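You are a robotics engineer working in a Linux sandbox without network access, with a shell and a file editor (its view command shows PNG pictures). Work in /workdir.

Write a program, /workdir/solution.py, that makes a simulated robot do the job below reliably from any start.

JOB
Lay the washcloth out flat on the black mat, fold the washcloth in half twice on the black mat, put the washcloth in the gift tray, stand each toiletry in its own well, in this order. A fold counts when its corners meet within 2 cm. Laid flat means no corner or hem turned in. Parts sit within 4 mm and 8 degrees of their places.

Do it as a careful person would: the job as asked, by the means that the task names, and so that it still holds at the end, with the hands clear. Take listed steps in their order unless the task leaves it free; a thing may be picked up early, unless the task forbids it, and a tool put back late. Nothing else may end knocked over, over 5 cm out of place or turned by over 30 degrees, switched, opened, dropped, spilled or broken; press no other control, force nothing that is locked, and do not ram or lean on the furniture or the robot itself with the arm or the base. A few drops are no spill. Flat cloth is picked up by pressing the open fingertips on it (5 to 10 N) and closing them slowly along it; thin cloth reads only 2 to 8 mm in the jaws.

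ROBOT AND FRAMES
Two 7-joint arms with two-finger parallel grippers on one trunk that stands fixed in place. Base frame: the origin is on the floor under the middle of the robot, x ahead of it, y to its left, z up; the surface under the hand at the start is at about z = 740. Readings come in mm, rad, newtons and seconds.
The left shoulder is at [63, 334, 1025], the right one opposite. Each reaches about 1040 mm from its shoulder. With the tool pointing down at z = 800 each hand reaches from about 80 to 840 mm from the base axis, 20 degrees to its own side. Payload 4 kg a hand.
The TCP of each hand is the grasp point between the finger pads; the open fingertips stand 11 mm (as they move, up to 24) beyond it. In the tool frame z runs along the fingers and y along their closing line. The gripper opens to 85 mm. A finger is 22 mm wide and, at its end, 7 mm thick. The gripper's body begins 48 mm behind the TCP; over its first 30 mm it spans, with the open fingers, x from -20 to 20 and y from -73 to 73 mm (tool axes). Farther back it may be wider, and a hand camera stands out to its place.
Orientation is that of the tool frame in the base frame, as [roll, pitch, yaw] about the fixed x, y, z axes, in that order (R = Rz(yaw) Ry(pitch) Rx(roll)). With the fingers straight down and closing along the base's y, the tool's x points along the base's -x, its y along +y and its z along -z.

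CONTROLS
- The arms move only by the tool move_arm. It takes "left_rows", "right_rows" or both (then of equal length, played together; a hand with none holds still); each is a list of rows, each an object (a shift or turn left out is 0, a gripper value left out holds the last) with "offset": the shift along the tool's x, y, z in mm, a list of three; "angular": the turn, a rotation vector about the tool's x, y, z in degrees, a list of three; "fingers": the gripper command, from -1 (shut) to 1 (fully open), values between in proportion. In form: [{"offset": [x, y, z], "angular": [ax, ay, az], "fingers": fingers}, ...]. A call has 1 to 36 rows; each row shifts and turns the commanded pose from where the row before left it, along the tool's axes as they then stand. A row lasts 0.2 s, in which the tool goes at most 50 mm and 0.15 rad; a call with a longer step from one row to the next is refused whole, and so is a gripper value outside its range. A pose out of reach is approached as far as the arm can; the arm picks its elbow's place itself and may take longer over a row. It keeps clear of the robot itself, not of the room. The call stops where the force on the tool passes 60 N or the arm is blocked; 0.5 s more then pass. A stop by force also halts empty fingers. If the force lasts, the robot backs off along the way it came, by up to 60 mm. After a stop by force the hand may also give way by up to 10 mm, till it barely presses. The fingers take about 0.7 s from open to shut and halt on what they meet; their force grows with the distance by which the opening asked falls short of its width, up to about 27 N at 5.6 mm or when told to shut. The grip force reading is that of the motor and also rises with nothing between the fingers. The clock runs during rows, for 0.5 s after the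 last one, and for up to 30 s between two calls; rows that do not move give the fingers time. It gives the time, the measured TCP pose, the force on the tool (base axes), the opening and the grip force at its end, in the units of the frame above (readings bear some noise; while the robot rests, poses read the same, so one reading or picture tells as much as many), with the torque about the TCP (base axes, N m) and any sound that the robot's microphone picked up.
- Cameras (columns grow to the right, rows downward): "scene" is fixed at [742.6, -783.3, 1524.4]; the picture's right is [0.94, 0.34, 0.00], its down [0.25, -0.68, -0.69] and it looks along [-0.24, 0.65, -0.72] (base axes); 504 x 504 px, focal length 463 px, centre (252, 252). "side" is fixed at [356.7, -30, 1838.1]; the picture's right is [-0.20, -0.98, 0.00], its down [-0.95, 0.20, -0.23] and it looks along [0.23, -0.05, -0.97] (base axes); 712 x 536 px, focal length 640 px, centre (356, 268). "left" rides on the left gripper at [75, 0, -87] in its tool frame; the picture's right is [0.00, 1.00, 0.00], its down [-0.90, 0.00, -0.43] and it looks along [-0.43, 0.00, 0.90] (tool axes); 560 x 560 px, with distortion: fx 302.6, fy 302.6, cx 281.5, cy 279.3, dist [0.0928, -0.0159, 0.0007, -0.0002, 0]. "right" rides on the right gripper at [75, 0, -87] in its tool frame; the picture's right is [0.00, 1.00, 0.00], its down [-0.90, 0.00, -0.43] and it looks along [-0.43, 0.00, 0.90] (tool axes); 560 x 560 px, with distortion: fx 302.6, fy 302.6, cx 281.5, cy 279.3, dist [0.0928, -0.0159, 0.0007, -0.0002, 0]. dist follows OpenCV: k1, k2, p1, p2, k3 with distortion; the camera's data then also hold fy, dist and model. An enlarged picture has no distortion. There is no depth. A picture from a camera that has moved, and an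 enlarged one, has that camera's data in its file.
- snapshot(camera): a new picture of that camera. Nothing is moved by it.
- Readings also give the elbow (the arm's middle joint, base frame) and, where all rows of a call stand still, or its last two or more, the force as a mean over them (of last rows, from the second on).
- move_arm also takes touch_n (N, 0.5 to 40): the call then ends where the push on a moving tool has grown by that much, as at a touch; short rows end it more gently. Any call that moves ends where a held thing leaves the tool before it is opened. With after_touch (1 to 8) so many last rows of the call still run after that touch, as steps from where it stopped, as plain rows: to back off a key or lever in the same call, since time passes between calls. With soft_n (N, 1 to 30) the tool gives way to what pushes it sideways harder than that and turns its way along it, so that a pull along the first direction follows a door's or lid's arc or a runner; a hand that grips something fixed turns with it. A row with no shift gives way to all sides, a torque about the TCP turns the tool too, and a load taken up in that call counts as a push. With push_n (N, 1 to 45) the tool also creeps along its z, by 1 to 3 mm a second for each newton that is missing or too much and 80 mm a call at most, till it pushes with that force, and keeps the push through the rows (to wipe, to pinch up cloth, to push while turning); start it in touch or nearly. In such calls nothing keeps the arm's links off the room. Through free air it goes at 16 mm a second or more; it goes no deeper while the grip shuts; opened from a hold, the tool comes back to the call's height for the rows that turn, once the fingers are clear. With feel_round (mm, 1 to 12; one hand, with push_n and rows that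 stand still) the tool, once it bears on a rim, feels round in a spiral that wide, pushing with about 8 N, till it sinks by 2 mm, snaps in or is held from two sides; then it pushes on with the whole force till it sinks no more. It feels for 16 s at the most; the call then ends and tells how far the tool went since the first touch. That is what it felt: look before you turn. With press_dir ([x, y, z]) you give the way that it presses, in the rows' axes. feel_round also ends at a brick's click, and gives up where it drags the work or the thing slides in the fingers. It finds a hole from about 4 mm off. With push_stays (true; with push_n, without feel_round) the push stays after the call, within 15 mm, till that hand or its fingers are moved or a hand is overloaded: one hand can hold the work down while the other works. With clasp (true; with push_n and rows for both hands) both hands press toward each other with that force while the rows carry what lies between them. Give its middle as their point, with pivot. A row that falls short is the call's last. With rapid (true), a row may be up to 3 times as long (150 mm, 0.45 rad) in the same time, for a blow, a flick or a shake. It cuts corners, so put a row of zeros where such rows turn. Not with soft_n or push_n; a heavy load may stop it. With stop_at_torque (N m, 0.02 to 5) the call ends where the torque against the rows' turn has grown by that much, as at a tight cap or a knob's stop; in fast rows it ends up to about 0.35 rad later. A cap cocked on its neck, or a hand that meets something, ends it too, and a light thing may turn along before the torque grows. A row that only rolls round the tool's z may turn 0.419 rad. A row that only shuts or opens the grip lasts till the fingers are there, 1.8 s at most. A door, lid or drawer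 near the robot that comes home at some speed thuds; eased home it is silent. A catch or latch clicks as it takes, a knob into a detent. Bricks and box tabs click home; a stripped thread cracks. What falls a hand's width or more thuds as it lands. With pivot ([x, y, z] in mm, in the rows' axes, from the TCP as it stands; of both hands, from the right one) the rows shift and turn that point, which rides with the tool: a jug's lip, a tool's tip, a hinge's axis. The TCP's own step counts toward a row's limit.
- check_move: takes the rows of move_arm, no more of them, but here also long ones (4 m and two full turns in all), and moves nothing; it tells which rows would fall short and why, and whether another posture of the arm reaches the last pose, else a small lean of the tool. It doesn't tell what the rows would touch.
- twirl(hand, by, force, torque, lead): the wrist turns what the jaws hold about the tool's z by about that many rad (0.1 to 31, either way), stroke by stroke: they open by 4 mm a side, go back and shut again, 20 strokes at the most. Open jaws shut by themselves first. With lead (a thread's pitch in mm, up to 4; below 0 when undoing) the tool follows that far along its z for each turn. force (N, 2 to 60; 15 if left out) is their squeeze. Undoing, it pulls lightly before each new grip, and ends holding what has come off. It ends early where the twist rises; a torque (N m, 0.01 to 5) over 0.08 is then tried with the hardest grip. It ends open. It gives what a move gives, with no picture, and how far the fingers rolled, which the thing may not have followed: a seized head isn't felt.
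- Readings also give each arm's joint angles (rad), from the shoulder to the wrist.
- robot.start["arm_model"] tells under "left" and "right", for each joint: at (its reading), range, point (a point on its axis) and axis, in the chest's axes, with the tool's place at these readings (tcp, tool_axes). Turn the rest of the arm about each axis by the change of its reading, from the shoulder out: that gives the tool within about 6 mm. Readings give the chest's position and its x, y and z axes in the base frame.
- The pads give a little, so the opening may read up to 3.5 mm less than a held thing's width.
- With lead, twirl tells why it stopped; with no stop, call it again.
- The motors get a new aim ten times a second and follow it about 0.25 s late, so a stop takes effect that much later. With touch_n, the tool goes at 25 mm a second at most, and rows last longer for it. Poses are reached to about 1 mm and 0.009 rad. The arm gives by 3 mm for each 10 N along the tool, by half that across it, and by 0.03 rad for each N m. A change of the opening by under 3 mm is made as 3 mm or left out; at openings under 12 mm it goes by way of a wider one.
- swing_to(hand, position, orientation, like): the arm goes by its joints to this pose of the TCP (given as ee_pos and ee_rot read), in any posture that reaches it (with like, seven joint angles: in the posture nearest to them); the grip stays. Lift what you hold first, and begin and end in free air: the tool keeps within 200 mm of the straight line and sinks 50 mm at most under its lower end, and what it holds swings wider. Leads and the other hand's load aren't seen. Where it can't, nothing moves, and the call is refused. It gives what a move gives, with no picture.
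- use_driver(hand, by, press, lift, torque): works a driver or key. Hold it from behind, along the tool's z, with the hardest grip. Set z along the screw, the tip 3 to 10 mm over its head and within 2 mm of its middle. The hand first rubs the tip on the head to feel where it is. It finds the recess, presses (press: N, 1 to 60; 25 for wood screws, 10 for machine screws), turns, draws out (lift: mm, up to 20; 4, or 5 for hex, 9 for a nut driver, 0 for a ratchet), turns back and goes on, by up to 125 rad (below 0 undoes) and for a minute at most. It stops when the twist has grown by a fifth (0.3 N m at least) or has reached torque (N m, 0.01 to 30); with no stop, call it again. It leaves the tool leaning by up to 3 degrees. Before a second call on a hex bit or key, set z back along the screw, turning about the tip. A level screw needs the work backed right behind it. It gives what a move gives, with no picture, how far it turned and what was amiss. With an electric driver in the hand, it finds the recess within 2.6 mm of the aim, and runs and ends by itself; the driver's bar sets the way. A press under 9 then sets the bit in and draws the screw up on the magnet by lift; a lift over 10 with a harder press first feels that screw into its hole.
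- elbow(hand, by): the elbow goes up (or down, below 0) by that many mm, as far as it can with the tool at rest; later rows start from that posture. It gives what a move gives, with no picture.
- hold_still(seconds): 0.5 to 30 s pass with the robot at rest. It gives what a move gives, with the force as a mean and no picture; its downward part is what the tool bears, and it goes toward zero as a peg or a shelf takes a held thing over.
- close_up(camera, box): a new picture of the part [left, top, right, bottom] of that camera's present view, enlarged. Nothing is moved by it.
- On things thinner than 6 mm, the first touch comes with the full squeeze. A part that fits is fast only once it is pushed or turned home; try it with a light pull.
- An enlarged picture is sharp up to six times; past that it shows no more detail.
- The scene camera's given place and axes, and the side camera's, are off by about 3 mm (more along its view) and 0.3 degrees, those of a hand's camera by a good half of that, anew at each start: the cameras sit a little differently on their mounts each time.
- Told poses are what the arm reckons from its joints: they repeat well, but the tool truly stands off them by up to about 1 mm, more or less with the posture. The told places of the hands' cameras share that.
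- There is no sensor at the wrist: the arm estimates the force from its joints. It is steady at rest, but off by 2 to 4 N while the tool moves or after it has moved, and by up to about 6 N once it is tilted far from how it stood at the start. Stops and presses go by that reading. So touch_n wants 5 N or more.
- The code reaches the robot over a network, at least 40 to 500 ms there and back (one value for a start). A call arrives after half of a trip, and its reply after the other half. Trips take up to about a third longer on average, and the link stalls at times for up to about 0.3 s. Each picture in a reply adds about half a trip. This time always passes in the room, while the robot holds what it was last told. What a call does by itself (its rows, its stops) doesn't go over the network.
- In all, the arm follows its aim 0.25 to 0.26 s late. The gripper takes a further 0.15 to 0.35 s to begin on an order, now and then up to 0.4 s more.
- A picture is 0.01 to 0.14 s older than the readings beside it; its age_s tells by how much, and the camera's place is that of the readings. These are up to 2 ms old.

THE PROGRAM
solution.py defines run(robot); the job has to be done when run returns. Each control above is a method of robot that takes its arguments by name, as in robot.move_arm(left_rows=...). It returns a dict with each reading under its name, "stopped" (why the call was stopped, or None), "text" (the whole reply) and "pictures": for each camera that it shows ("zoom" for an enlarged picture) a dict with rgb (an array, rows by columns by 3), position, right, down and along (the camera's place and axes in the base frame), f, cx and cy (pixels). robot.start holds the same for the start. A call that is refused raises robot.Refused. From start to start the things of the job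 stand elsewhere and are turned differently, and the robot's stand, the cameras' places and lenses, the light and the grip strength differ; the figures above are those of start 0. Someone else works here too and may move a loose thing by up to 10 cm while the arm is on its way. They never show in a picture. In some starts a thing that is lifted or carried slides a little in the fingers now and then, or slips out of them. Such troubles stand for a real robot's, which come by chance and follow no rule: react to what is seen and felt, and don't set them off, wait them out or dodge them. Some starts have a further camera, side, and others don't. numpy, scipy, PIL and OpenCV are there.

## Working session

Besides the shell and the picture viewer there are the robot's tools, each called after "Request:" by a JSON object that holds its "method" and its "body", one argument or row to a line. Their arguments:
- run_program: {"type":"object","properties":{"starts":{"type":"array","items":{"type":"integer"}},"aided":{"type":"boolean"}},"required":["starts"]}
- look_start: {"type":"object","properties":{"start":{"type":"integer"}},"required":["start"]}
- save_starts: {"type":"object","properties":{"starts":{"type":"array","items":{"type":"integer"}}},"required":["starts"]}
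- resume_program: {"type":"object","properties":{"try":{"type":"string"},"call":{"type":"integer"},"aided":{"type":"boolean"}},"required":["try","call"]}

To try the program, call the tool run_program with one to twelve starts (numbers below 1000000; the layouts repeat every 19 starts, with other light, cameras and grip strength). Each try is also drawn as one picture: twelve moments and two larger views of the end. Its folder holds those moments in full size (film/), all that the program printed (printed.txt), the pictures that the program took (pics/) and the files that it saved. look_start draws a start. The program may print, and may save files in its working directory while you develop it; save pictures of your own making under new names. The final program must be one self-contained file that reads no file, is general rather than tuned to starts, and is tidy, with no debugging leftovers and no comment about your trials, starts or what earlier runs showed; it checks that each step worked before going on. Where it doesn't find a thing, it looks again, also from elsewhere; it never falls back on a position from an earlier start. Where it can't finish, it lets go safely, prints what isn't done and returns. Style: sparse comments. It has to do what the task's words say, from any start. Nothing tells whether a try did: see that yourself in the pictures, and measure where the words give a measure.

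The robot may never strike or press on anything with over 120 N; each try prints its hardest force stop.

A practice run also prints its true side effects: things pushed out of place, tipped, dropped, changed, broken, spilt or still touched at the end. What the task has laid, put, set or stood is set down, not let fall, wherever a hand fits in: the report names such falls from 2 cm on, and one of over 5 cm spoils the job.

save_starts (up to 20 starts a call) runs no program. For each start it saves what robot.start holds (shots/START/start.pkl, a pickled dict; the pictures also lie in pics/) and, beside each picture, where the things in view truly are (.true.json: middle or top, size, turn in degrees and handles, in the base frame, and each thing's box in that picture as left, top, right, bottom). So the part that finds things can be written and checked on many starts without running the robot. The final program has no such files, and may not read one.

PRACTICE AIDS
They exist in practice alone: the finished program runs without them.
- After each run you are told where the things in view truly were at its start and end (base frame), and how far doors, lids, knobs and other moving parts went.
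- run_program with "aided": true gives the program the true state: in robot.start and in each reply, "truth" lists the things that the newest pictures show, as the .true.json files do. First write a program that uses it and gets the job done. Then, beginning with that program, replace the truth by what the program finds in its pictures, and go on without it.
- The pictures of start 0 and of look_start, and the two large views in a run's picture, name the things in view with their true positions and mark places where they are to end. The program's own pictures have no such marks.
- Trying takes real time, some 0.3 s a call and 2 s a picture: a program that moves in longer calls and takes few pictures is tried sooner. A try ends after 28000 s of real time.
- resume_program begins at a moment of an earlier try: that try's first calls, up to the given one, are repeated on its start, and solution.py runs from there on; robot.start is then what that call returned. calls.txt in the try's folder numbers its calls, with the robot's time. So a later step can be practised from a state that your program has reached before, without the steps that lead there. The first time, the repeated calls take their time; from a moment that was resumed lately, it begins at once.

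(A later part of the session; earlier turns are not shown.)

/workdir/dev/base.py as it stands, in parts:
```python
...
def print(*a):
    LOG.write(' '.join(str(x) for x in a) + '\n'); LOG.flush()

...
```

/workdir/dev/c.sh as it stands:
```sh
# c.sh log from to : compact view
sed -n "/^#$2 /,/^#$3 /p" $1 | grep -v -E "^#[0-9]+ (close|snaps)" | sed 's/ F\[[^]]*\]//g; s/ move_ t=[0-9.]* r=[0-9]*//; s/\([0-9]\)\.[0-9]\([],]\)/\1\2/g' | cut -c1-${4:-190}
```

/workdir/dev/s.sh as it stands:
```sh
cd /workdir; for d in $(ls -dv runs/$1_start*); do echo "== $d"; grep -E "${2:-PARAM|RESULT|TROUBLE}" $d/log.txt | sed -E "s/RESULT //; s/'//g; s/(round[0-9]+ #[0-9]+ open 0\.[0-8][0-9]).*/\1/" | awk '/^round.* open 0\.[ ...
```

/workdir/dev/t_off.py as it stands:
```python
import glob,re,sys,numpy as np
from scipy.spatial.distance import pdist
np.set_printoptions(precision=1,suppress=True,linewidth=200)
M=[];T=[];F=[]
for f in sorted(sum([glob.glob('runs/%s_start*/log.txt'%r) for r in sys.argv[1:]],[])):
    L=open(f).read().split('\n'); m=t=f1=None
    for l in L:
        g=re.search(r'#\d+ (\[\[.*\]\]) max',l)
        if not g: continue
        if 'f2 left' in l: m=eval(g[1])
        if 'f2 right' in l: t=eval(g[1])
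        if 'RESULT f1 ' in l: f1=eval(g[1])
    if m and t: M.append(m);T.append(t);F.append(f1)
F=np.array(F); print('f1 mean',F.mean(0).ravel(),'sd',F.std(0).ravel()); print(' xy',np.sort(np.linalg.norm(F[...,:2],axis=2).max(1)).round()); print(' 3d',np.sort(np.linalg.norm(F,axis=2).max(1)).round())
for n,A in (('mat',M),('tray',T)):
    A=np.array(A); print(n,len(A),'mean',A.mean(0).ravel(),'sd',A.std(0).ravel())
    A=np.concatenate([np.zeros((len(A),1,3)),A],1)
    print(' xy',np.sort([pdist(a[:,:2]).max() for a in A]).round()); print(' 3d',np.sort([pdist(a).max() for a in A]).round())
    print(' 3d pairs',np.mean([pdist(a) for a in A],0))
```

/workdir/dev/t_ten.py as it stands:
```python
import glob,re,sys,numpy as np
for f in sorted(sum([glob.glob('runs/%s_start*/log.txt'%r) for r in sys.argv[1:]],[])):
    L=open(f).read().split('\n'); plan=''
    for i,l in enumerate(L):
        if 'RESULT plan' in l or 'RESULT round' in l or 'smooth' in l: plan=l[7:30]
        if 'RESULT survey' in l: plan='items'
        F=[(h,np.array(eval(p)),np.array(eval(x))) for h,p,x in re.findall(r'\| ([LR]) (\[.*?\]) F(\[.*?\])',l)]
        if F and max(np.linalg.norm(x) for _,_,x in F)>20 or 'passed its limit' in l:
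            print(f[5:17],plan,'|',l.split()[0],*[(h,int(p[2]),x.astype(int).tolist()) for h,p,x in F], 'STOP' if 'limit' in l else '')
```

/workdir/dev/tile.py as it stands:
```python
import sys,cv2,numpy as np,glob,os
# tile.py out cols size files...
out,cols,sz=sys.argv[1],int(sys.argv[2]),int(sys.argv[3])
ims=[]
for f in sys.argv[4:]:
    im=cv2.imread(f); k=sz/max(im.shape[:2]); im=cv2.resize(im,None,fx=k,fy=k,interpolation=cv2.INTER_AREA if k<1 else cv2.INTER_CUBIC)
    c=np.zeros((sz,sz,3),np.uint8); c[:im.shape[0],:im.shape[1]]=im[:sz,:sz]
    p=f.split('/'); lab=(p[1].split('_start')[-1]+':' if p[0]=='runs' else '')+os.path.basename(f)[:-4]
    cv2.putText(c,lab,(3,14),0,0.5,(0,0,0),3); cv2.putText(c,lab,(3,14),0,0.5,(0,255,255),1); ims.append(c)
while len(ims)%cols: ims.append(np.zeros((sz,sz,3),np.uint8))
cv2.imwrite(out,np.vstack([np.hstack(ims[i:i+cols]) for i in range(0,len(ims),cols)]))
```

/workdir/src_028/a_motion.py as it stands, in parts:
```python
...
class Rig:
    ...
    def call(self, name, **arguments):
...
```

Request:
{"method": "run_program", "body": {
  "starts": [37,38,8,15,42,43,44,45,47,48],
  "aided": true
}}

```text
start 37: the program ran to its end; ended at 817 s after 483 calls; force stops 0; side effects: none; picture: runs/031_start37/film.png
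truly, at the start (base frame, mm): washcloth middle [534.0, 263.0, 765.0], its own corners [[516.0, 331.0, 749.0], [484.0, 235.0, 745.0], [597.0, 136.0, 745.0], [567.0, 349.0, 747.0]], 32% lying open; black mat top [551.0, 230.0, 742.0], turned -90.0 degrees; gift tray top [486.0, -90.0, 746.0], turned -90.0 degrees; toner bottle middle [785.0, -234.0, 785.0], turned -65.0 degrees; cream jar middle [815.0, -311.0, 760.0], turned -129.0 degrees; soap carton middle [636.0, -281.0, 765.0], turned 126.0 degrees; serum bottle middle [537.0, -355.0, 778.0], turned 2.0 degrees; balm stick middle [394.0, -300.0, 771.0], turned -176.0 degrees; gift tray middle [526.0, -90.0, 758.0], turned -90.0 degrees; purple colour pan middle [496.0, -420.0, 744.0], turned -103.0 degrees; pink colour pan middle [416.0, -420.0, 744.0], turned -96.0 degrees; gold grid middle [646.0, -405.0, 744.0], turned -87.0 degrees; blue colour pan middle [476.0, -485.0, 744.0], turned -103.0 degrees; cream colour pan middle [536.0, -485.0, 744.0], turned -81.0 degrees; brown colour pan middle [416.0, -485.0, 744.0], turned -93.0 degrees
truly, at the end (base frame, mm): washcloth middle [484.0, -86.0, 759.0], its own corners [[419.0, -15.0, 761.0], [411.0, -20.0, 755.0], [412.0, -29.0, 750.0], [421.0, -26.0, 767.0]], 26% lying open; black mat top [551.0, 230.0, 742.0], turned -90.0 degrees; gift tray top [486.0, -90.0, 746.0], turned -90.0 degrees; toner bottle middle [617.0, -9.0, 803.0], turned -21.0 degrees; cream jar middle [618.0, -59.0, 778.0], turned -12.0 degrees; soap carton middle [617.0, -104.0, 783.0], turned 90.0 degrees; serum bottle middle [618.0, -141.0, 796.0], turned 2.0 degrees; balm stick middle [618.0, -174.0, 789.0], turned 75.0 degrees; gift tray middle [526.0, -90.0, 758.0], turned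 -90.0 degrees; leaflet middle [886.0, 172.0, 873.0], turned -82.0 degrees; gold grid middle [646.0, -405.0, 744.0], turned -87.0 degrees
truly, parts that move: palette lid turns from 0 (shut) to 112 (open) degrees: 112 at the start, 112 to 112 on the way, 112 at the end

start 38: the program ran to its end; ended at 750 s after 425 calls; force stops 0; side effects: none; picture: runs/031_start38/film.png
truly, at the start (base frame, mm): washcloth middle [533.0, 50.0, 768.0], its own corners [[538.0, 115.0, 749.0], [492.0, 31.0, 745.0], [572.0, -81.0, 745.0], [579.0, 119.0, 745.0]], 29% lying open; gift tray top [486.0, -240.0, 746.0], turned -90.0 degrees; toner bottle middle [476.0, -466.0, 785.0], turned 88.0 degrees; cream jar middle [679.0, -408.0, 760.0], turned 4.0 degrees; soap carton middle [773.0, -455.0, 765.0], turned -64.0 degrees; serum bottle middle [480.0, -380.0, 778.0], turned -102.0 degrees; balm stick middle [389.0, -376.0, 771.0], turned -16.0 degrees; pink colour pan middle [416.0, -570.0, 744.0], turned -96.0 degrees; purple colour pan middle [496.0, -570.0, 744.0], turned -103.0 degrees; gift tray middle [526.0, -240.0, 758.0], turned -90.0 degrees; blue colour pan middle [476.0, -635.0, 744.0], turned -103.0 degrees; brown colour pan middle [416.0, -635.0, 744.0], turned -93.0 degrees; cream colour pan middle [536.0, -635.0, 744.0], turned -81.0 degrees; gold grid middle [646.0, -555.0, 744.0], turned -87.0 degrees
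truly, at the end (base frame, mm): washcloth middle [488.0, -236.0, 759.0], its own corners [[423.0, -170.0, 763.0], [418.0, -172.0, 755.0], [417.0, -175.0, 749.0], [417.0, -181.0, 766.0]], 25% lying open; black mat top [551.0, 80.0, 742.0], turned -90.0 degrees; gift tray top [486.0, -240.0, 746.0], turned -90.0 degrees; toner bottle middle [619.0, -161.0, 803.0], turned 88.0 degrees; cream jar middle [617.0, -210.0, 778.0], turned 4.0 degrees; soap carton middle [618.0, -255.0, 783.0], turned 90.0 degrees; serum bottle middle [618.0, -292.0, 796.0], turned -102.0 degrees; balm stick middle [619.0, -325.0, 789.0], turned -11.0 degrees; gift tray middle [526.0, -240.0, 758.0], turned -90.0 degrees; leaflet middle [898.0, -168.0, 873.0], turned -88.0 degrees; gold grid middle [646.0, -555.0, 744.0], turned -87.0 degrees
truly, parts that move: palette lid turns from 0 (shut) to 112 (open) degrees: 112 at the start, 112 to 112 on the way, 112 at the end

start 8: the program ran to its end; ended at 416 s after 271 calls; force stops 0; side effects: none; picture: runs/031_start8/film.png
truly, at the start (base frame, mm): washcloth middle [484.0, 289.0, 764.0], its own corners [[480.0, 367.0, 747.0], [429.0, 282.0, 745.0], [505.0, 152.0, 745.0], [536.0, 363.0, 747.0]], 32% lying open; black mat top [451.0, 230.0, 742.0], turned -90.0 degrees; gift tray top [386.0, -90.0, 746.0], turned -90.0 degrees; toner bottle middle [467.0, -268.0, 785.0], turned 56.0 degrees; cream jar middle [404.0, -242.0, 760.0], turned -92.0 degrees; soap carton middle [532.0, -282.0, 765.0], turned -87.0 degrees; serum bottle middle [326.0, -232.0, 778.0], turned 111.0 degrees; balm stick middle [258.0, -150.0, 771.0], turned -139.0 degrees; gift tray middle [426.0, -90.0, 758.0], turned -90.0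 degrees; gold grid middle [546.0, -405.0, 744.0], turned -87.0 degrees; purple colour pan middle [396.0, -420.0, 744.0], turned -103.0 degrees; leaflet middle [781.0, -19.0, 873.0], turned -81.0 degrees; pink colour pan middle [316.0, -420.0, 744.0], turned -96.0 degrees; cream colour pan middle [436.0, -485.0, 744.0], turned -81.0 degrees; blue colour pan middle [376.0, -485.0, 744.0], turned -103.0 degrees; brown colour pan middle [316.0, -485.0, 744.0], turned -93.0 degrees
truly, at the end (base frame, mm): washcloth middle [386.0, -90.0, 759.0], its own corners [[320.0, -26.0, 749.0], [316.0, -35.0, 767.0], [314.0, -26.0, 759.0], [320.0, -26.0, 755.0]], 25% lying open; black mat top [451.0, 230.0, 742.0], turned -90.0 degrees; gift tray top [386.0, -90.0, 746.0], turned -90.0 degrees; toner bottle middle [517.0, -11.0, 803.0], turned 11.0 degrees; cream jar middle [517.0, -59.0, 778.0], turned -53.0 degrees; soap carton middle [517.0, -105.0, 783.0], turned -90.0 degrees; serum bottle middle [517.0, -142.0, 796.0], turned 114.0 degrees; balm stick middle [517.0, -176.0, 789.0], turned 130.0 degrees; gift tray middle [426.0, -90.0, 758.0], turned -90.0 degrees; leaflet middle [781.0, -19.0, 873.0], turned -81.0 degrees; gold grid middle [546.0, -405.0, 744.0], turned -87.0 degrees
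truly, parts that move: palette lid turns from 0 (shut) to 112 (open) degrees: 112 at the start, 112 to 112 on the way, 112 at the end

start 15: the program ran to its end; ended at 802 s after 442 calls; force stops 0; side effects: none; picture: runs/031_start15/film.png
truly, at the start (base frame, mm): washcloth middle [514.0, 306.0, 764.0], its own corners [[512.0, 381.0, 748.0], [460.0, 298.0, 745.0], [538.0, 168.0, 745.0], [569.0, 381.0, 747.0]], 32% lying open; black mat top [501.0, 280.0, 742.0], turned -90.0 degrees; gift tray top [436.0, -40.0, 746.0], turned -90.0 degrees; toner bottle middle [561.0, -239.0, 785.0], turned -69.0 degrees; cream jar middle [398.0, -201.0, 760.0], turned -83.0 degrees; soap carton middle [474.0, -202.0, 765.0], turned 62.0 degrees; serum bottle middle [790.0, -124.0, 778.0], turned 140.0 degrees; balm stick middle [367.0, -278.0, 771.0], turned -120.0 degrees; gift tray middle [476.0, -40.0, 758.0], turned -90.0 degrees; purple colour pan middle [446.0, -370.0, 744.0], turned -103.0 degrees; gold grid middle [596.0, -355.0, 744.0], turned -87.0 degrees; pink colour pan middle [366.0, -370.0, 744.0], turned -96.0 degrees; cream colour pan middle [486.0, -435.0, 744.0], turned -81.0 degrees; blue colour pan middle [426.0, -435.0, 744.0], turned -103.0 degrees; brown colour pan middle [366.0, -435.0, 744.0], turned -93.0 degrees; leaflet middle [837.0, 132.0, 873.0], turned -90.0 degrees
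truly, at the end (base frame, mm): washcloth middle [436.0, -39.0, 759.0], its own corners [[366.0, 30.0, 759.0], [366.0, 24.0, 754.0], [368.0, 16.0, 749.0], [366.0, 19.0, 766.0]], 26% lying open; black mat top [501.0, 280.0, 742.0], turned -90.0 degrees; gift tray top [436.0, -40.0, 746.0], turned -90.0 degrees; toner bottle middle [567.0, 39.0, 803.0], turned -69.0 degrees; cream jar middle [567.0, -10.0, 778.0], turned -99.0 degrees; soap carton middle [567.0, -54.0, 783.0], turned 90.0 degrees; serum bottle middle [567.0, -91.0, 796.0], turned -116.0 degrees; balm stick middle [567.0, -126.0, 789.0], turned -120.0 degrees; gift tray middle [476.0, -40.0, 758.0], turned -90.0 degrees; leaflet middle [840.0, 140.0, 873.0], turned -89.0 degrees; gold grid middle [596.0, -355.0, 744.0], turned -87.0 degrees
truly, parts that move: palette lid turns from 0 (shut) to 112 (open) degrees: 112 at the start, 112 to 112 on the way, 112 at the end

start 42: the program ran to its end; ended at 390 s after 251 calls; force stops 0; side effects: none; picture: runs/031_start42/film.png
truly, at the start (base frame, mm): washcloth middle [543.0, 120.0, 767.0], its own corners [[548.0, 188.0, 748.0], [500.0, 108.0, 745.0], [576.0, -11.0, 745.0], [590.0, 196.0, 746.0]], 29% lying open; black mat top [601.0, 130.0, 742.0], turned -90.0 degrees; gift tray top [536.0, -190.0, 746.0], turned -90.0 degrees; toner bottle middle [692.0, -367.0, 785.0], turned 46.0 degrees; cream jar middle [582.0, -338.0, 760.0], turned 86.0 degrees; soap carton middle [812.0, -321.0, 765.0], turned 13.0 degrees; serum bottle middle [587.0, -419.0, 778.0], turned 28.0 degrees; balm stick middle [502.0, -416.0, 771.0], turned 26.0 degrees; gift tray middle [576.0, -190.0, 758.0], turned -90.0 degrees;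 purple colour pan middle [546.0, -520.0, 744.0], turned -103.0 degrees; pink colour pan middle [466.0, -520.0, 744.0], turned -96.0 degrees; gold grid middle [696.0, -505.0, 744.0], turned -87.0 degrees; blue colour pan middle [526.0, -585.0, 744.0], turned -103.0 degrees; cream colour pan middle [586.0, -585.0, 744.0], turned -81.0 degrees; brown colour pan middle [466.0, -585.0, 744.0], turned -93.0 degrees; leaflet middle [918.0, -20.0, 873.0], turned -92.0 degrees
truly, at the end (base frame, mm): washcloth middle [537.0, -193.0, 759.0], its own corners [[467.0, -128.0, 754.0], [473.0, -120.0, 761.0], [471.0, -133.0, 766.0], [472.0, -131.0, 749.0]], 26% lying open; black mat top [601.0, 130.0, 742.0], turned -90.0 degrees; gift tray top [536.0, -190.0, 746.0], turned -90.0 degrees; toner bottle middle [668.0, -111.0, 803.0], turned 46.0 degrees; cream jar middle [669.0, -158.0, 778.0], turned 73.0 degrees; soap carton middle [668.0, -204.0, 783.0], turned -90.0 degrees; serum bottle middle [669.0, -241.0, 796.0], turned 28.0 degrees; balm stick middle [668.0, -275.0, 789.0], turned 26.0 degrees; gift tray middle [576.0, -190.0, 758.0], turned -90.0 degrees; leaflet middle [918.0, -20.0, 873.0], turned -92.0 degrees; gold grid middle [696.0, -505.0, 744.0], turned -87.0 degrees
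truly, parts that move: palette lid turns from 0 (shut) to 112 (open) degrees: 112 at the start, 112 to 112 on the way, 112 at the end

start 43: the program ran to its end; ended at 743 s after 404 calls; force stops 0; side effects: none; picture: runs/031_start43/film.png
truly, at the start (base frame, mm): washcloth middle [518.0, 142.0, 765.0], its own corners [[485.0, 211.0, 746.0], [474.0, 114.0, 745.0], [591.0, 26.0, 745.0], [545.0, 230.0, 745.0]], 31% lying open; black mat top [501.0, 130.0, 742.0], turned -90.0 degrees; gift tray top [436.0, -190.0, 746.0], turned -90.0 degrees; toner bottle middle [685.0, -280.0, 785.0], turned -20.0 degrees; cream jar middle [513.0, -350.0, 760.0], turned -135.0 degrees; soap carton middle [614.0, -343.0, 765.0], turned -57.0 degrees; serum bottle middle [420.0, -334.0, 778.0], turned 65.0 degrees; balm stick middle [558.0, -408.0, 771.0], turned 38.0 degrees; gift tray middle [476.0, -190.0, 758.0], turned -90.0 degrees; purple colour pan middle [446.0, -520.0, 744.0], turned -103.0 degrees; pink colour pan middle [366.0, -520.0, 744.0], turned -96.0 degrees; gold grid middle [596.0, -505.0, 744.0], turned -87.0 degrees; blue colour pan middle [426.0, -585.0, 744.0], turned -103.0 degrees; cream colour pan middle [486.0, -585.0, 744.0], turned -81.0 degrees; brown colour pan middle [366.0, -585.0, 744.0], turned -93.0 degrees
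truly, at the end (base frame, mm): washcloth middle [436.0, -184.0, 760.0], its own corners [[363.0, -115.0, 760.0], [363.0, -127.0, 765.0], [369.0, -132.0, 749.0], [369.0, -126.0, 755.0]], 26% lying open; black mat top [501.0, 130.0, 742.0], turned -90.0 degrees; gift tray top [436.0, -190.0, 746.0], turned -90.0 degrees; toner bottle middle [567.0, -111.0, 803.0], turned 25.0 degrees; cream jar middle [567.0, -159.0, 778.0], turned -166.0 degrees; soap carton middle [567.0, -204.0, 783.0], turned -90.0 degrees; serum bottle middle [567.0, -241.0, 796.0], turned 65.0 degrees; balm stick middle [567.0, -275.0, 789.0], turned 38.0 degrees; gift tray middle [476.0, -190.0, 758.0], turned -90.0 degrees; leaflet middle [811.0, 56.0, 873.0], turned -88.0 degrees; gold grid middle [596.0, -505.0, 744.0], turned -87.0 degrees
truly, parts that move: palette lid turns from 0 (shut) to 112 (open) degrees: 112 at the start, 112 to 112 on the way, 112 at the end

start 44: the program ran to its end; ended at 342 s after 214 calls; force stops 0; side effects: none; picture: runs/031_start44/film.png
truly, at the start (base frame, mm): washcloth middle [517.0, 175.0, 765.0], its own corners [[487.0, 243.0, 748.0], [474.0, 145.0, 745.0], [593.0, 60.0, 745.0], [543.0, 271.0, 745.0]], 31% lying open; gift tray top [486.0, -140.0, 746.0], turned -90.0 degrees; toner bottle middle [581.0, -292.0, 785.0], turned -157.0 degrees; cream jar middle [390.0, -376.0, 760.0], turned -79.0 degrees; soap carton middle [516.0, -365.0, 765.0], turned 160.0 degrees; serum bottle middle [731.0, -243.0, 778.0], turned 65.0 degrees; balm stick middle [736.0, -365.0, 771.0], turned 5.0 degrees; gift tray middle [526.0, -140.0, 758.0], turned -90.0 degrees; purple colour pan middle [496.0, -470.0, 744.0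], turned -103.0 degrees; pink colour pan middle [416.0, -470.0, 744.0], turned -96.0 degrees; gold grid middle [646.0, -455.0, 744.0], turned -87.0 degrees; blue colour pan middle [476.0, -535.0, 744.0], turned -103.0 degrees; brown colour pan middle [416.0, -535.0, 744.0], turned -93.0 degrees; cream colour pan middle [536.0, -535.0, 744.0], turned -81.0 degrees; leaflet middle [900.0, 45.0, 873.0], turned -86.0 degrees
truly, at the end (base frame, mm): washcloth middle [486.0, -143.0, 759.0], its own corners [[415.0, -85.0, 753.0], [418.0, -70.0, 759.0], [415.0, -84.0, 765.0], [422.0, -86.0, 749.0]], 26% lying open; black mat top [551.0, 180.0, 742.0], turned -90.0 degrees; gift tray top [486.0, -140.0, 746.0], turned -90.0 degrees; toner bottle middle [618.0, -60.0, 803.0], turned -157.0 degrees; cream jar middle [617.0, -109.0, 778.0], turned -81.0 degrees; soap carton middle [618.0, -154.0, 783.0], turned 90.0 degrees; serum bottle middle [618.0, -190.0, 796.0], turned 110.0 degrees; balm stick middle [618.0, -224.0, 789.0], turned 65.0 degrees; gift tray middle [526.0, -140.0, 758.0], turned -90.0 degrees; leaflet middle [900.0, 45.0, 873.0], turned -86.0 degrees; gold grid middle [646.0, -455.0, 744.0], turned -87.0 degrees
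truly, parts that move: palette lid turns from 0 (shut) to 112 (open) degrees: 112 at the start, 112 to 112 on the way, 112 at the end

start 45: the program ran to its end; ended at 405 s after 220 calls; force stops 0; side effects: none; picture: runs/031_start45/film.png
truly, at the start (base frame, mm): washcloth middle [492.0, 203.0, 764.0], its own corners [[474.0, 267.0, 748.0], [444.0, 173.0, 745.0], [570.0, 78.0, 745.0], [498.0, 285.0, 745.0]], 32% lying open; black mat top [451.0, 230.0, 742.0], turned -90.0 degrees; gift tray top [386.0, -90.0, 746.0], turned -90.0 degrees; toner bottle middle [282.0, -262.0, 785.0], turned 91.0 degrees; cream jar middle [346.0, -250.0, 760.0], turned -7.0 degrees; soap carton middle [670.0, -317.0, 765.0], turned 141.0 degrees; serum bottle middle [448.0, -238.0, 778.0], turned 36.0 degrees; balm stick middle [493.0, -302.0, 771.0], turned -54.0 degrees; leaflet middle [794.0, 164.0, 873.0], turned -86.0 degrees; gold grid middle [546.0, -405.0, 744.0], turned -87.0 degrees; purple colour pan middle [396.0, -420.0, 744.0], turned -103.0 degrees; gift tray middle [426.0, -90.0, 758.0], turned -90.0 degrees; pink colour pan middle [316.0, -420.0, 744.0], turned -96.0 degrees; cream colour pan middle [436.0, -485.0, 744.0], turned -81.0 degrees; blue colour pan middle [376.0, -485.0, 744.0], turned -103.0 degrees; brown colour pan middle [316.0, -485.0, 744.0], turned -93.0 degrees
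truly, at the end (base frame, mm): washcloth middle [388.0, -92.0, 760.0], its own corners [[315.0, -41.0, 756.0], [319.0, -26.0, 763.0], [313.0, -39.0, 766.0], [319.0, -35.0, 749.0]], 26% lying open; black mat top [451.0, 230.0, 742.0], turned -90.0 degrees; gift tray top [386.0, -90.0, 746.0], turned -90.0 degrees; toner bottle middle [519.0, -10.0, 803.0], turned -14.0 degrees; cream jar middle [518.0, -59.0, 778.0], turned -8.0 degrees; soap carton middle [518.0, -104.0, 783.0], turned -90.0 degrees; serum bottle middle [518.0, -142.0, 796.0], turned 36.0 degrees; balm stick middle [518.0, -176.0, 789.0], turned -54.0 degrees; gift tray middle [426.0, -90.0, 758.0], turned -90.0 degrees; leaflet middle [794.0, 164.0, 873.0], turned -86.0 degrees; gold grid middle [546.0, -405.0, 744.0], turned -87.0 degrees
truly, parts that move: palette lid turns from 0 (shut) to 112 (open) degrees: 112 at the start, 112 to 112 on the way, 112 at the end

start 47: the program ran to its end; ended at 481 s after 247 calls; force stops 0; side effects: none; picture: runs/031_start47/film.png
truly, at the start (base frame, mm): washcloth middle [415.0, 148.0, 765.0], its own corners [[424.0, 221.0, 747.0], [366.0, 146.0, 745.0], [422.0, 9.0, 745.0], [471.0, 216.0, 746.0]], 30% lying open; black mat top [401.0, 130.0, 742.0], turned -90.0 degrees; gift tray top [336.0, -190.0, 746.0], turned -90.0 degrees; toner bottle middle [516.0, -361.0, 785.0], turned 14.0 degrees; cream jar middle [597.0, -346.0, 760.0], turned 91.0 degrees; soap carton middle [428.0, -331.0, 765.0], turned 112.0 degrees; serum bottle middle [291.0, -330.0, 778.0], turned 180.0 degrees; balm stick middle [205.0, -227.0, 771.0], turned -97.0 degrees; gift tray middle [376.0, -190.0, 758.0], turned -90.0 degrees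; leaflet middle [739.0, -102.0, 873.0], turned -88.0 degrees; gold grid middle [496.0, -505.0, 744.0], turned -87.0 degrees; purple colour pan middle [346.0, -520.0, 744.0], turned -103.0 degrees; pink colour pan middle [266.0, -520.0, 744.0], turned -96.0 degrees; cream colour pan middle [386.0, -585.0, 744.0], turned -81.0 degrees; blue colour pan middle [326.0, -585.0, 744.0], turned -103.0 degrees
truly, at the end (base frame, mm): washcloth middle [344.0, -194.0, 759.0], its own corners [[278.0, -131.0, 754.0], [279.0, -121.0, 759.0], [276.0, -134.0, 766.0], [282.0, -131.0, 749.0]], 26% lying open; black mat top [401.0, 130.0, 742.0], turned -90.0 degrees; gift tray top [336.0, -190.0, 746.0], turned -90.0 degrees; toner bottle middle [468.0, -110.0, 803.0], turned 14.0 degrees; cream jar middle [468.0, -158.0, 778.0], turned 155.0 degrees; soap carton middle [468.0, -204.0, 783.0], turned 90.0 degrees; serum bottle middle [468.0, -241.0, 796.0], turned 180.0 degrees; balm stick middle [468.0, -275.0, 789.0], turned 154.0 degrees; gift tray middle [376.0, -190.0, 758.0], turned -90.0 degrees; leaflet middle [739.0, -102.0, 873.0], turned -88.0 degrees; gold grid middle [496.0, -505.0, 744.0], turned -87.0 degrees
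truly, parts that move: palette lid turns from 0 (shut) to 112 (open) degrees: 112 at the start, 112 to 112 on the way, 112 at the end

start 48: the program ran to its end; ended at 426 s after 232 calls; force stops 0; side effects: none; picture: runs/031_start48/film.png
truly, at the start (base frame, mm): washcloth middle [476.0, 184.0, 764.0], its own corners [[496.0, 254.0, 747.0], [422.0, 189.0, 745.0], [458.0, 44.0, 745.0], [544.0, 244.0, 745.0]], 32% lying open; black mat top [451.0, 180.0, 742.0], turned -90.0 degrees; gift tray top [386.0, -140.0, 746.0], turned -90.0 degrees; toner bottle middle [620.0, -207.0, 785.0], turned -123.0 degrees; cream jar middle [518.0, -318.0, 760.0], turned -49.0 degrees; soap carton middle [367.0, -320.0, 765.0], turned -112.0 degrees; serum bottle middle [439.0, -338.0, 778.0], turned 18.0 degrees; balm stick middle [411.0, -405.0, 771.0], turned 147.0 degrees; gold grid middle [546.0, -455.0, 744.0], turned -87.0 degrees; purple colour pan middle [396.0, -470.0, 744.0], turned -103.0 degrees; gift tray middle [426.0, -140.0, 758.0], turned -90.0 degrees; leaflet middle [769.0, 59.0, 873.0], turned -102.0 degrees; cream colour pan middle [436.0, -535.0, 744.0], turned -81.0 degrees; pink colour pan middle [316.0, -470.0, 744.0], turned -96.0 degrees; blue colour pan middle [376.0, -535.0, 744.0], turned -103.0 degrees; brown colour pan middle [316.0, -535.0, 744.0], turned -93.0 degrees
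truly, at the end (base frame, mm): washcloth middle [387.0, -139.0, 759.0], its own corners [[315.0, -79.0, 754.0], [314.0, -74.0, 759.0], [314.0, -87.0, 765.0], [323.0, -80.0, 749.0]], 26% lying open; black mat top [451.0, 180.0, 742.0], turned -90.0 degrees; gift tray top [386.0, -140.0, 746.0], turned -90.0 degrees; toner bottle middle [519.0, -61.0, 803.0], turned -78.0 degrees; cream jar middle [518.0, -110.0, 778.0], turned -20.0 degrees; soap carton middle [518.0, -155.0, 783.0], turned -90.0 degrees; serum bottle middle [519.0, -192.0, 796.0], turned 18.0 degrees; balm stick middle [518.0, -225.0, 789.0], turned 147.0 degrees; gift tray middle [426.0, -140.0, 758.0], turned -90.0 degrees; leaflet middle [769.0, 59.0, 873.0], turned -102.0 degrees; gold grid middle [546.0, -455.0, 744.0], turned -87.0 degrees
truly, parts that move: palette lid turns from 0 (shut) to 112 (open) degrees: 112 at the start, 112 to 112 on the way, 112 at the end
```

```bash
cd /workdir; cat > dev/s4.sh <<'EOF'
sh /workdir/dev/s.sh $1 "RESULT (round|brushed|smooth|plan|taut|f1 |f2|survey|no ne|inspect)|TROUBLE" | sed -E 's/ top [0-9]+ *$//; s/ top [0-9]+ spans.*//; s/ #[0-9]+ \[\[.*\]\]//; s/ jut.*max/ max/; s/== runs.[0-9]*_start/\n== /; s/ span 234//; s/(survey [0-9]).*/\1/; s/(inspect ....).*tilt/\1/; s/taut 234 234.*/T/; s/(taut [0-9]+ [0-9]+).*/\1/; s/ open /=/; s/round[0-9]+ //' | tr '\n' '|' | sed 's/||/\n/g'
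EOF
sh dev/s4.sh 031; echo; python3 dev/t_ten.py 031;  python3 dev/t_off.py 031
```

```text
|== 8|#20=0.32 plan 201|taut 204 234|#39=0.56 plan 224|T|#59=0.98|smooth #65=1.00|f1 max 8|f2 left seen 12 max 10|f2 right seen 10 max 9|survey 2|TROUBLE the serum bottle slipped out of the fingers|survey 2|inspect seru 0
== 15|#22=0.32 plan 202|taut 215 234|#41=0.95|smooth #47=0.99|f1 max 12|f2 left seen 17 max 17|f2 left seen 16 max 16|f2 right seen 20 max 22|#125=0.27 #141=0.34 plan 21 span 187|TROUBLE the cloth is no longer where it was seen|#149=0.34 no neighbour|#173=0.33 no neighbour|#197=0.45 plan 10 span 185|taut 185 185|#216=0.95|brushed #223=0.96|plan 240|T|#242=0.97|plan 240|T|#261=0.99|smooth #267=1.00|f1 max 13|f2 left seen 14 max 11|f2 left seen 10 max 8|f2 right seen 14 max 15|survey 2
== 37|#20=0.32 T|#51=0.69 plan 246|T|#70=0.98|smooth #76=1.00|f1 max 13|f2 left seen 19 max 18|f2 left seen 19 max 17|#125=0.27 #140=0.39 plan 51 span 192|taut 192 192|#159=0.50 plan 9 span 165|taut 165 165|#178=0.52 plan 8 span 185|taut 185 185|#197=0.91|brushed #203=0.85|plan 236|T|#222=0.97|smooth #228=1.00|f1 max 13|f2 left seen 18 max 14|f2 left seen 13 max 11|f2 right seen 18 max 14|survey 2|TROUBLE the balm stick slipped out of the fingers|survey 2|inspect balm 90|plan 148 36.70|inspect balm 82|plan 194 68.19|inspect balm 0
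== 38|#22=0.29 T|#53=0.84 brushed #59=0.98|smooth #65=1.00|f1 max 11|f2 left seen 21 max 21|f2 left seen 14 max 16|f2 right seen 19 max 20|#132=0.27 #147=0.43 plan 38 span 213|TROUBLE the cloth is no longer where it was seen|#155=0.43 T|#187=0.85 brushed #193=0.98|smooth #199=1.00|f1 max 14|f2 left seen 18 max 16|f2 left seen 10 max 12|f2 right seen 10 max 12|survey 2|TROUBLE the balm stick slipped out of the fingers|survey 2|inspect balm 0|TROUBLE the balm stick slipped out of the fingers|survey 2|inspect balm 0
== 42|#20=0.29 T|#51=0.85 brushed #58=0.98|smooth #64=1.00|f1 max 11|f2 left seen 17 max 14|f2 left seen 14 max 13|f2 right seen 14 max 13|survey 2
== 43|#20=0.31 T|#51=0.84 brushed #58=0.98|smooth #64=1.00|f1 max 12|f2 left seen 19 max 17|#105=0.26 #120=0.34 plan 5|TROUBLE the cloth is no longer where it was seen|#129=0.34 #146=0.33 no neighbour|#169=0.44 T|#199=0.97|brushed #206=0.96|plan 244|T|#225=0.98|smooth #231=0.99|f1 max 10|f2 left seen 16 max 12|f2 right seen 17 max 18|survey 2
== 44|#20=0.31 plan 222|T|#39=0.85 brushed #46=0.98|smooth #52=1.00|f1 max 11|f2 left seen 16 max 14|f2 right seen 15 max 16|survey 2
== 45|#20=0.32 T|#51=0.98|smooth #57=1.00|f1 max 10|f2 left seen 21 max 23|f2 left seen 16 max 19|f2 right seen 13 max 15|survey 2
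== 47|#21=0.30 T|#52=0.97|smooth #58=1.00|f1 max 11|f2 left seen 18 max 15|f2 left seen 11 max 12|f2 right seen 13 max 13|survey 2|TROUBLE the cream jar slipped out of the fingers|survey 2|inspect crea 0
== 48|#20=0.32 T|#51=0.83 brushed #57=0.97|smooth #63=1.00|f1 max 15|f2 left seen 17 max 15|f2 left seen 13 max 12|f2 right seen 12 max 13|survey 2|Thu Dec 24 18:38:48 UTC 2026|
031_start8/l plan 201 span 234 | #31 ('L', 1056, [-1, -22, 0]) ('R', 1059, [0, 22, 0]) 
031_start8/l plan 201 span 234 | #34 ('L', 781, [5, -30, 6]) ('R', 785, [1, 29, 0]) 
f1 mean [ 0.5  4.3 12.2 -1.2 11.6  6.2] sd [3.4 2.1 4.2 2.  2.  3.9]
 xy [ 8. 10. 10. 11. 11. 11. 13. 13. 14. 16.]
 3d [12. 12. 13. 13. 14. 16. 16. 17. 18. 20.]
mat 10 mean [-1.   2.8  5.6  3.9  9.5 11.9  3.  -1.5 17.5] sd [3.4 2.1 1.  4.2 3.3 1.8 2.3 2.3 0.9]
 xy [ 8. 10. 11. 12. 12. 13. 13. 13. 14. 19.]
 3d [17. 17. 18. 18. 18. 19. 19. 19. 20. 22.]
 3d pairs [ 7.5 16.4 18.1 11.6 14.2 12.9]
tray 10 mean [-3.1  2.4  5.4 -1.  10.3 11.3 -3.7 -1.6 16.9] sd [3.1 4.1 0.8 5.  5.  1.5 5.1 4.5 0.5]
 xy [10. 13. 13. 13. 14. 15. 15. 16. 16. 18.]
 3d [17. 18. 18. 19. 19. 19. 19. 21. 21. 21.]
 3d pairs [ 8.3 16.7 18.7 11.7 13.5 13.8]
```

```bash
cd /workdir; sh dev/c.sh runs/031_start15/log.txt 138 149 220; sh dev/c.sh runs/031_start38/log.txt 144 155 220;  sh dev/c.sh runs/031_start43/log.txt 117 129 220; sh dev/s.sh 031 "RESULT (f1 |f2|stroke)" | cut -c1-100 | awk '/^==/{p=($2~/(15|37|38|43|45)$/)} p'
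```

```text
#138 | R [624,405,879] w55.2 g0 | C 361,241,751 528,279,745 644,435,754 491,268,745 o0.34 top784
#139 | R [624,403,910] w55.2 g0
#140 | L [438,281,1118] w85.2 g0 | R [469,-96,970] w85.2 g0
RESULT round1 #141 open 0.34 top 784 spans [193 342 132  38] diag [159 121] z [9 6 0 0] at [506 305] yaw -36
#142 | L [438,372,1120] w85.2 g0
CORNER [527, 280] true 1 err 1 score 39 h 2 ang 90 rad 3.23 len 29 169
CORNER [647, 438] true 2 err 5 score -24 h 8 ang 56 rad 4.74 len 256 25
PAIR 0.22 -0.57 0.21 -0.59 53.37
RESULT plan 21 span 187
#144 | L [627,430,853] w55.2 g0 | R [508,289,853] w55.2 g0
TROUBLE the cloth is no longer where it was seen
#146 | R [510,289,853] w55.2 g0
#147 | L [626,430,910] w55.2 g0 | R [510,289,910] w55.2 g0
#148 | L [500,344,1118] w85.2 g0 | R [468,-98,969] w85.2 g0
#144 | R [678,209,882] w55.6 g0
#145 | R [678,209,910] w55.6 g0
#146 | L [488,81,1118] w84.8 g0 | R [469,-297,972] w85.1 g0
RESULT round1 #147 open 0.43 top 777 spans [341 268  19 124] diag [180  91] z [12  1  0  0] at [552  67] yaw -30
#148 | L [401,82,1081] w84.8 g0
CORNER [485, 57] true 3 err 1 score 51 h 2 ang 94 rad 3.59 len 44 256
CORNER [696, 227] true 2 err 2 score -32 h 14 ang 78 rad 4.97 len 256 17
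PAIR 0.24 0.20 -5.04 -5.08 86.86
RESULT plan 38 span 213
#150 | L [691,212,853] w54.7 g0 | R [506,57,854] w55.3 g0
TROUBLE the cloth is no longer where it was seen
#152
#153 | L [691,213,911] w54.7 g0 | R [505,58,910] w55.3 g0
#154 | L [489,80,1118] w84.8 g0 | R [470,-298,969] w85.1 g0
#117 | L [363,-6,884] w54.9 g0 | C 618,138,745 523,183,757 362,-21,756 541,166,766 o0.34 top781
#118 | L [363,-6,910] w54.9 g0
#119 | L [438,128,1118] w84.9 g0 | R [470,-251,969] w85.2 g0
RESULT round1 #120 open 0.34 top 781 spans [301  81  24 259] diag [ 74 183] z [ 0 21 12 11] at [511 116] yaw -58
#121 | L [438,217,1094] w84.9 g0
CORNER [355, -22] true 2 err 6 score -17 h 9 ang 64 rad 5.51 len 17 256
CORNER [555, 192] true 3 err 30 score -31 h 14 ang 107 rad 4.97 len 33 20
PAIR 0.24 -0.30 0.07 -0.46 122.20
RESULT plan 5 span 234
#123 | L [558,172,854] w54.9 g0 | R [377,-22,855] w55.2 g0
TROUBLE the cloth is no longer where it was seen
#126
#127 | L [558,172,910] w54.9 g0 | R [377,-21,909] w55.2 g0
#128 | L [436,128,1118] w84.9 g0 | R [469,-250,970] w85.2 g0
== runs/031_start15
f1 #77 [[-1,6,6],[-6,11,7]] max 12 top 760 
f2 left seen 17 jut 7 lag -2 #92 [[-1,4,5],[-1,17,14],[5,8,18]] max 17 top 776 
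stroke [2.1, -8.5]
f2 left seen 16 jut -1 lag -5 #100 [[-1,4,5],[-2,17,14],[4,3,18]] max 16 top 776 
f2 right seen 20 jut 7 lag 0 #121 [[-3,6,5],[-5,22,12],[-3,10,17]] max 22 top 777 
f1 #291 [[-2,5,12],[-2,13,3]] max 13 top 764 
f2 left seen 14 jut 5 lag 4 #306 [[-3,4,5],[0,12,9],[1,3,16]] max 11 top 774 
stroke [4.4, -6.3]
f2 left seen 10 jut 0 lag 1 #314 [[-2,2,6],[1,6,10],[1,-2,17]] max 8 top 774 
f2 right seen 14 jut 3 lag 3 #335 [[-2,8,5],[-1,15,11],[-2,4,17]] max 15 top 783 
== runs/031_start37
f1 #100 [[-5,5,13],[-3,13,11]] max 13 top 762 
f2 left seen 19 jut -7 lag 2 #115 [[-5,2,5],[3,9,13],[1,-9,18]] max 18 top 775 
stroke [0.0, 6.5]
f2 left seen 19 jut -1 lag 3 #123 [[-5,4,5],[3,14,13],[3,-3,19]] max 17 top 773 
f1 #264 [[0,8,7],[-3,13,2]] max 13 top 763 
f2 left seen 18 jut 7 lag 6 #279 [[0,5,5],[6,13,9],[6,4,16]] max 14 top 774 
stroke [3.9, -9.1]
f2 left seen 13 jut 0 lag 2 #287 [[1,3,6],[7,8,10],[7,-3,17]] max 11 top 773 
f2 right seen 18 jut 2 lag 3 #308 [[-1,8,5],[8,13,11],[9,1,17]] max 14 top 779 
== runs/031_start38
f1 #83 [[-2,4,15],[-3,11,12]] max 11 top 761 
f2 left seen 21 jut 8 lag 0 #98 [[-4,3,5],[3,21,8],[4,10,16]] max 21 top 776 
stroke [1.3, -9.2]
f2 left seen 14 jut -2 lag 6 #106 [[-4,2,5],[1,16,9],[1,2,17]] max 16 top 776 
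f2 right seen 19 jut 7 lag 1 #128 [[-7,2,4],[-5,20,8],[-3,7,16]] max 20 top 780 
f1 #223 [[4,5,7],[3,14,1]] max 14 top 757 
f2 left seen 18 jut 10 lag 4 #239 [[3,6,6],[11,12,14],[2,4,16]] max 16 top 773 
stroke [4.2, -11.4]
f2 left seen 10 jut -1 lag 1 #247 [[3,4,6],[12,5,15],[4,-4,17]] max 12 top 772 
f2 right seen 10 jut -5 lag 3 #268 [[1,3,6],[6,5,14],[0,-6,17]] max 12 top 777 
== runs/031_start43
f1 #88 [[-3,5,14],[-1,12,9]] max 12 top 759 
f2 left seen 19 jut 3 lag 1 #103 [[-4,4,5],[5,17,12],[5,5,18]] max 17 top 774 
f1 #267 [[6,5,9],[-2,10,3]] max 10 top 767 
f2 left seen 16 jut -1 lag 0 #282 [[4,6,5],[2,12,12],[1,0,16]] max 12 top 789 
f2 right seen 17 jut 3 lag 7 #304 [[0,6,6],[-5,17,11],[-7,6,16]] max 18 top 790 
== runs/031_start45
f1 #75 [[0,3,17],[0,10,7]] max 10 top 762 
f2 left seen 21 jut 7 lag 0 #90 [[-3,4,7],[9,21,14],[6,9,18]] max 23 top 775 
stroke [0.3, -8.9]
f2 left seen 16 jut -2 lag 1 #98 [[-3,-2,8],[7,14,15],[4,3,19]] max 19 top 775 
f2 right seen 13 jut -4 lag 4 #120 [[-4,-6,7],[2,9,14],[-5,-3,17]] max 15 top 782 
```

```bash
cd /workdir; cat > dev/pic.py <<'EOF'
# pic.py rundir call... -> picture files of those calls
import sys,glob,os
d=sys.argv[1]; calls=[l.split() for l in open(d+'/calls.txt')]
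shots=[int(c[0]) for c in calls if c[3] in('snapshot','close_up')]
pics=[p for p in sorted(glob.glob(d+'/pics/*.png'),key=lambda p:int(os.path.basename(p).split('_')[0])) if int(os.path.basename(p).split('_')[0])]
for a in sys.argv[2:]:
    lo,hi=(a.split('-')*2)[:2]
    print(*[p for s,p in zip(shots[-len(pics):],pics) if int(lo)<=s<=int(hi)])
EOF
python3 dev/tile.py dev/v.png 4 300 $(python3 dev/pic.py runs/031_start15 141-145) $(python3 dev/pic.py runs/031_start38 147-151) $(python3 dev/pic.py runs/031_start43 120-125)
```

```text
(no output)
```

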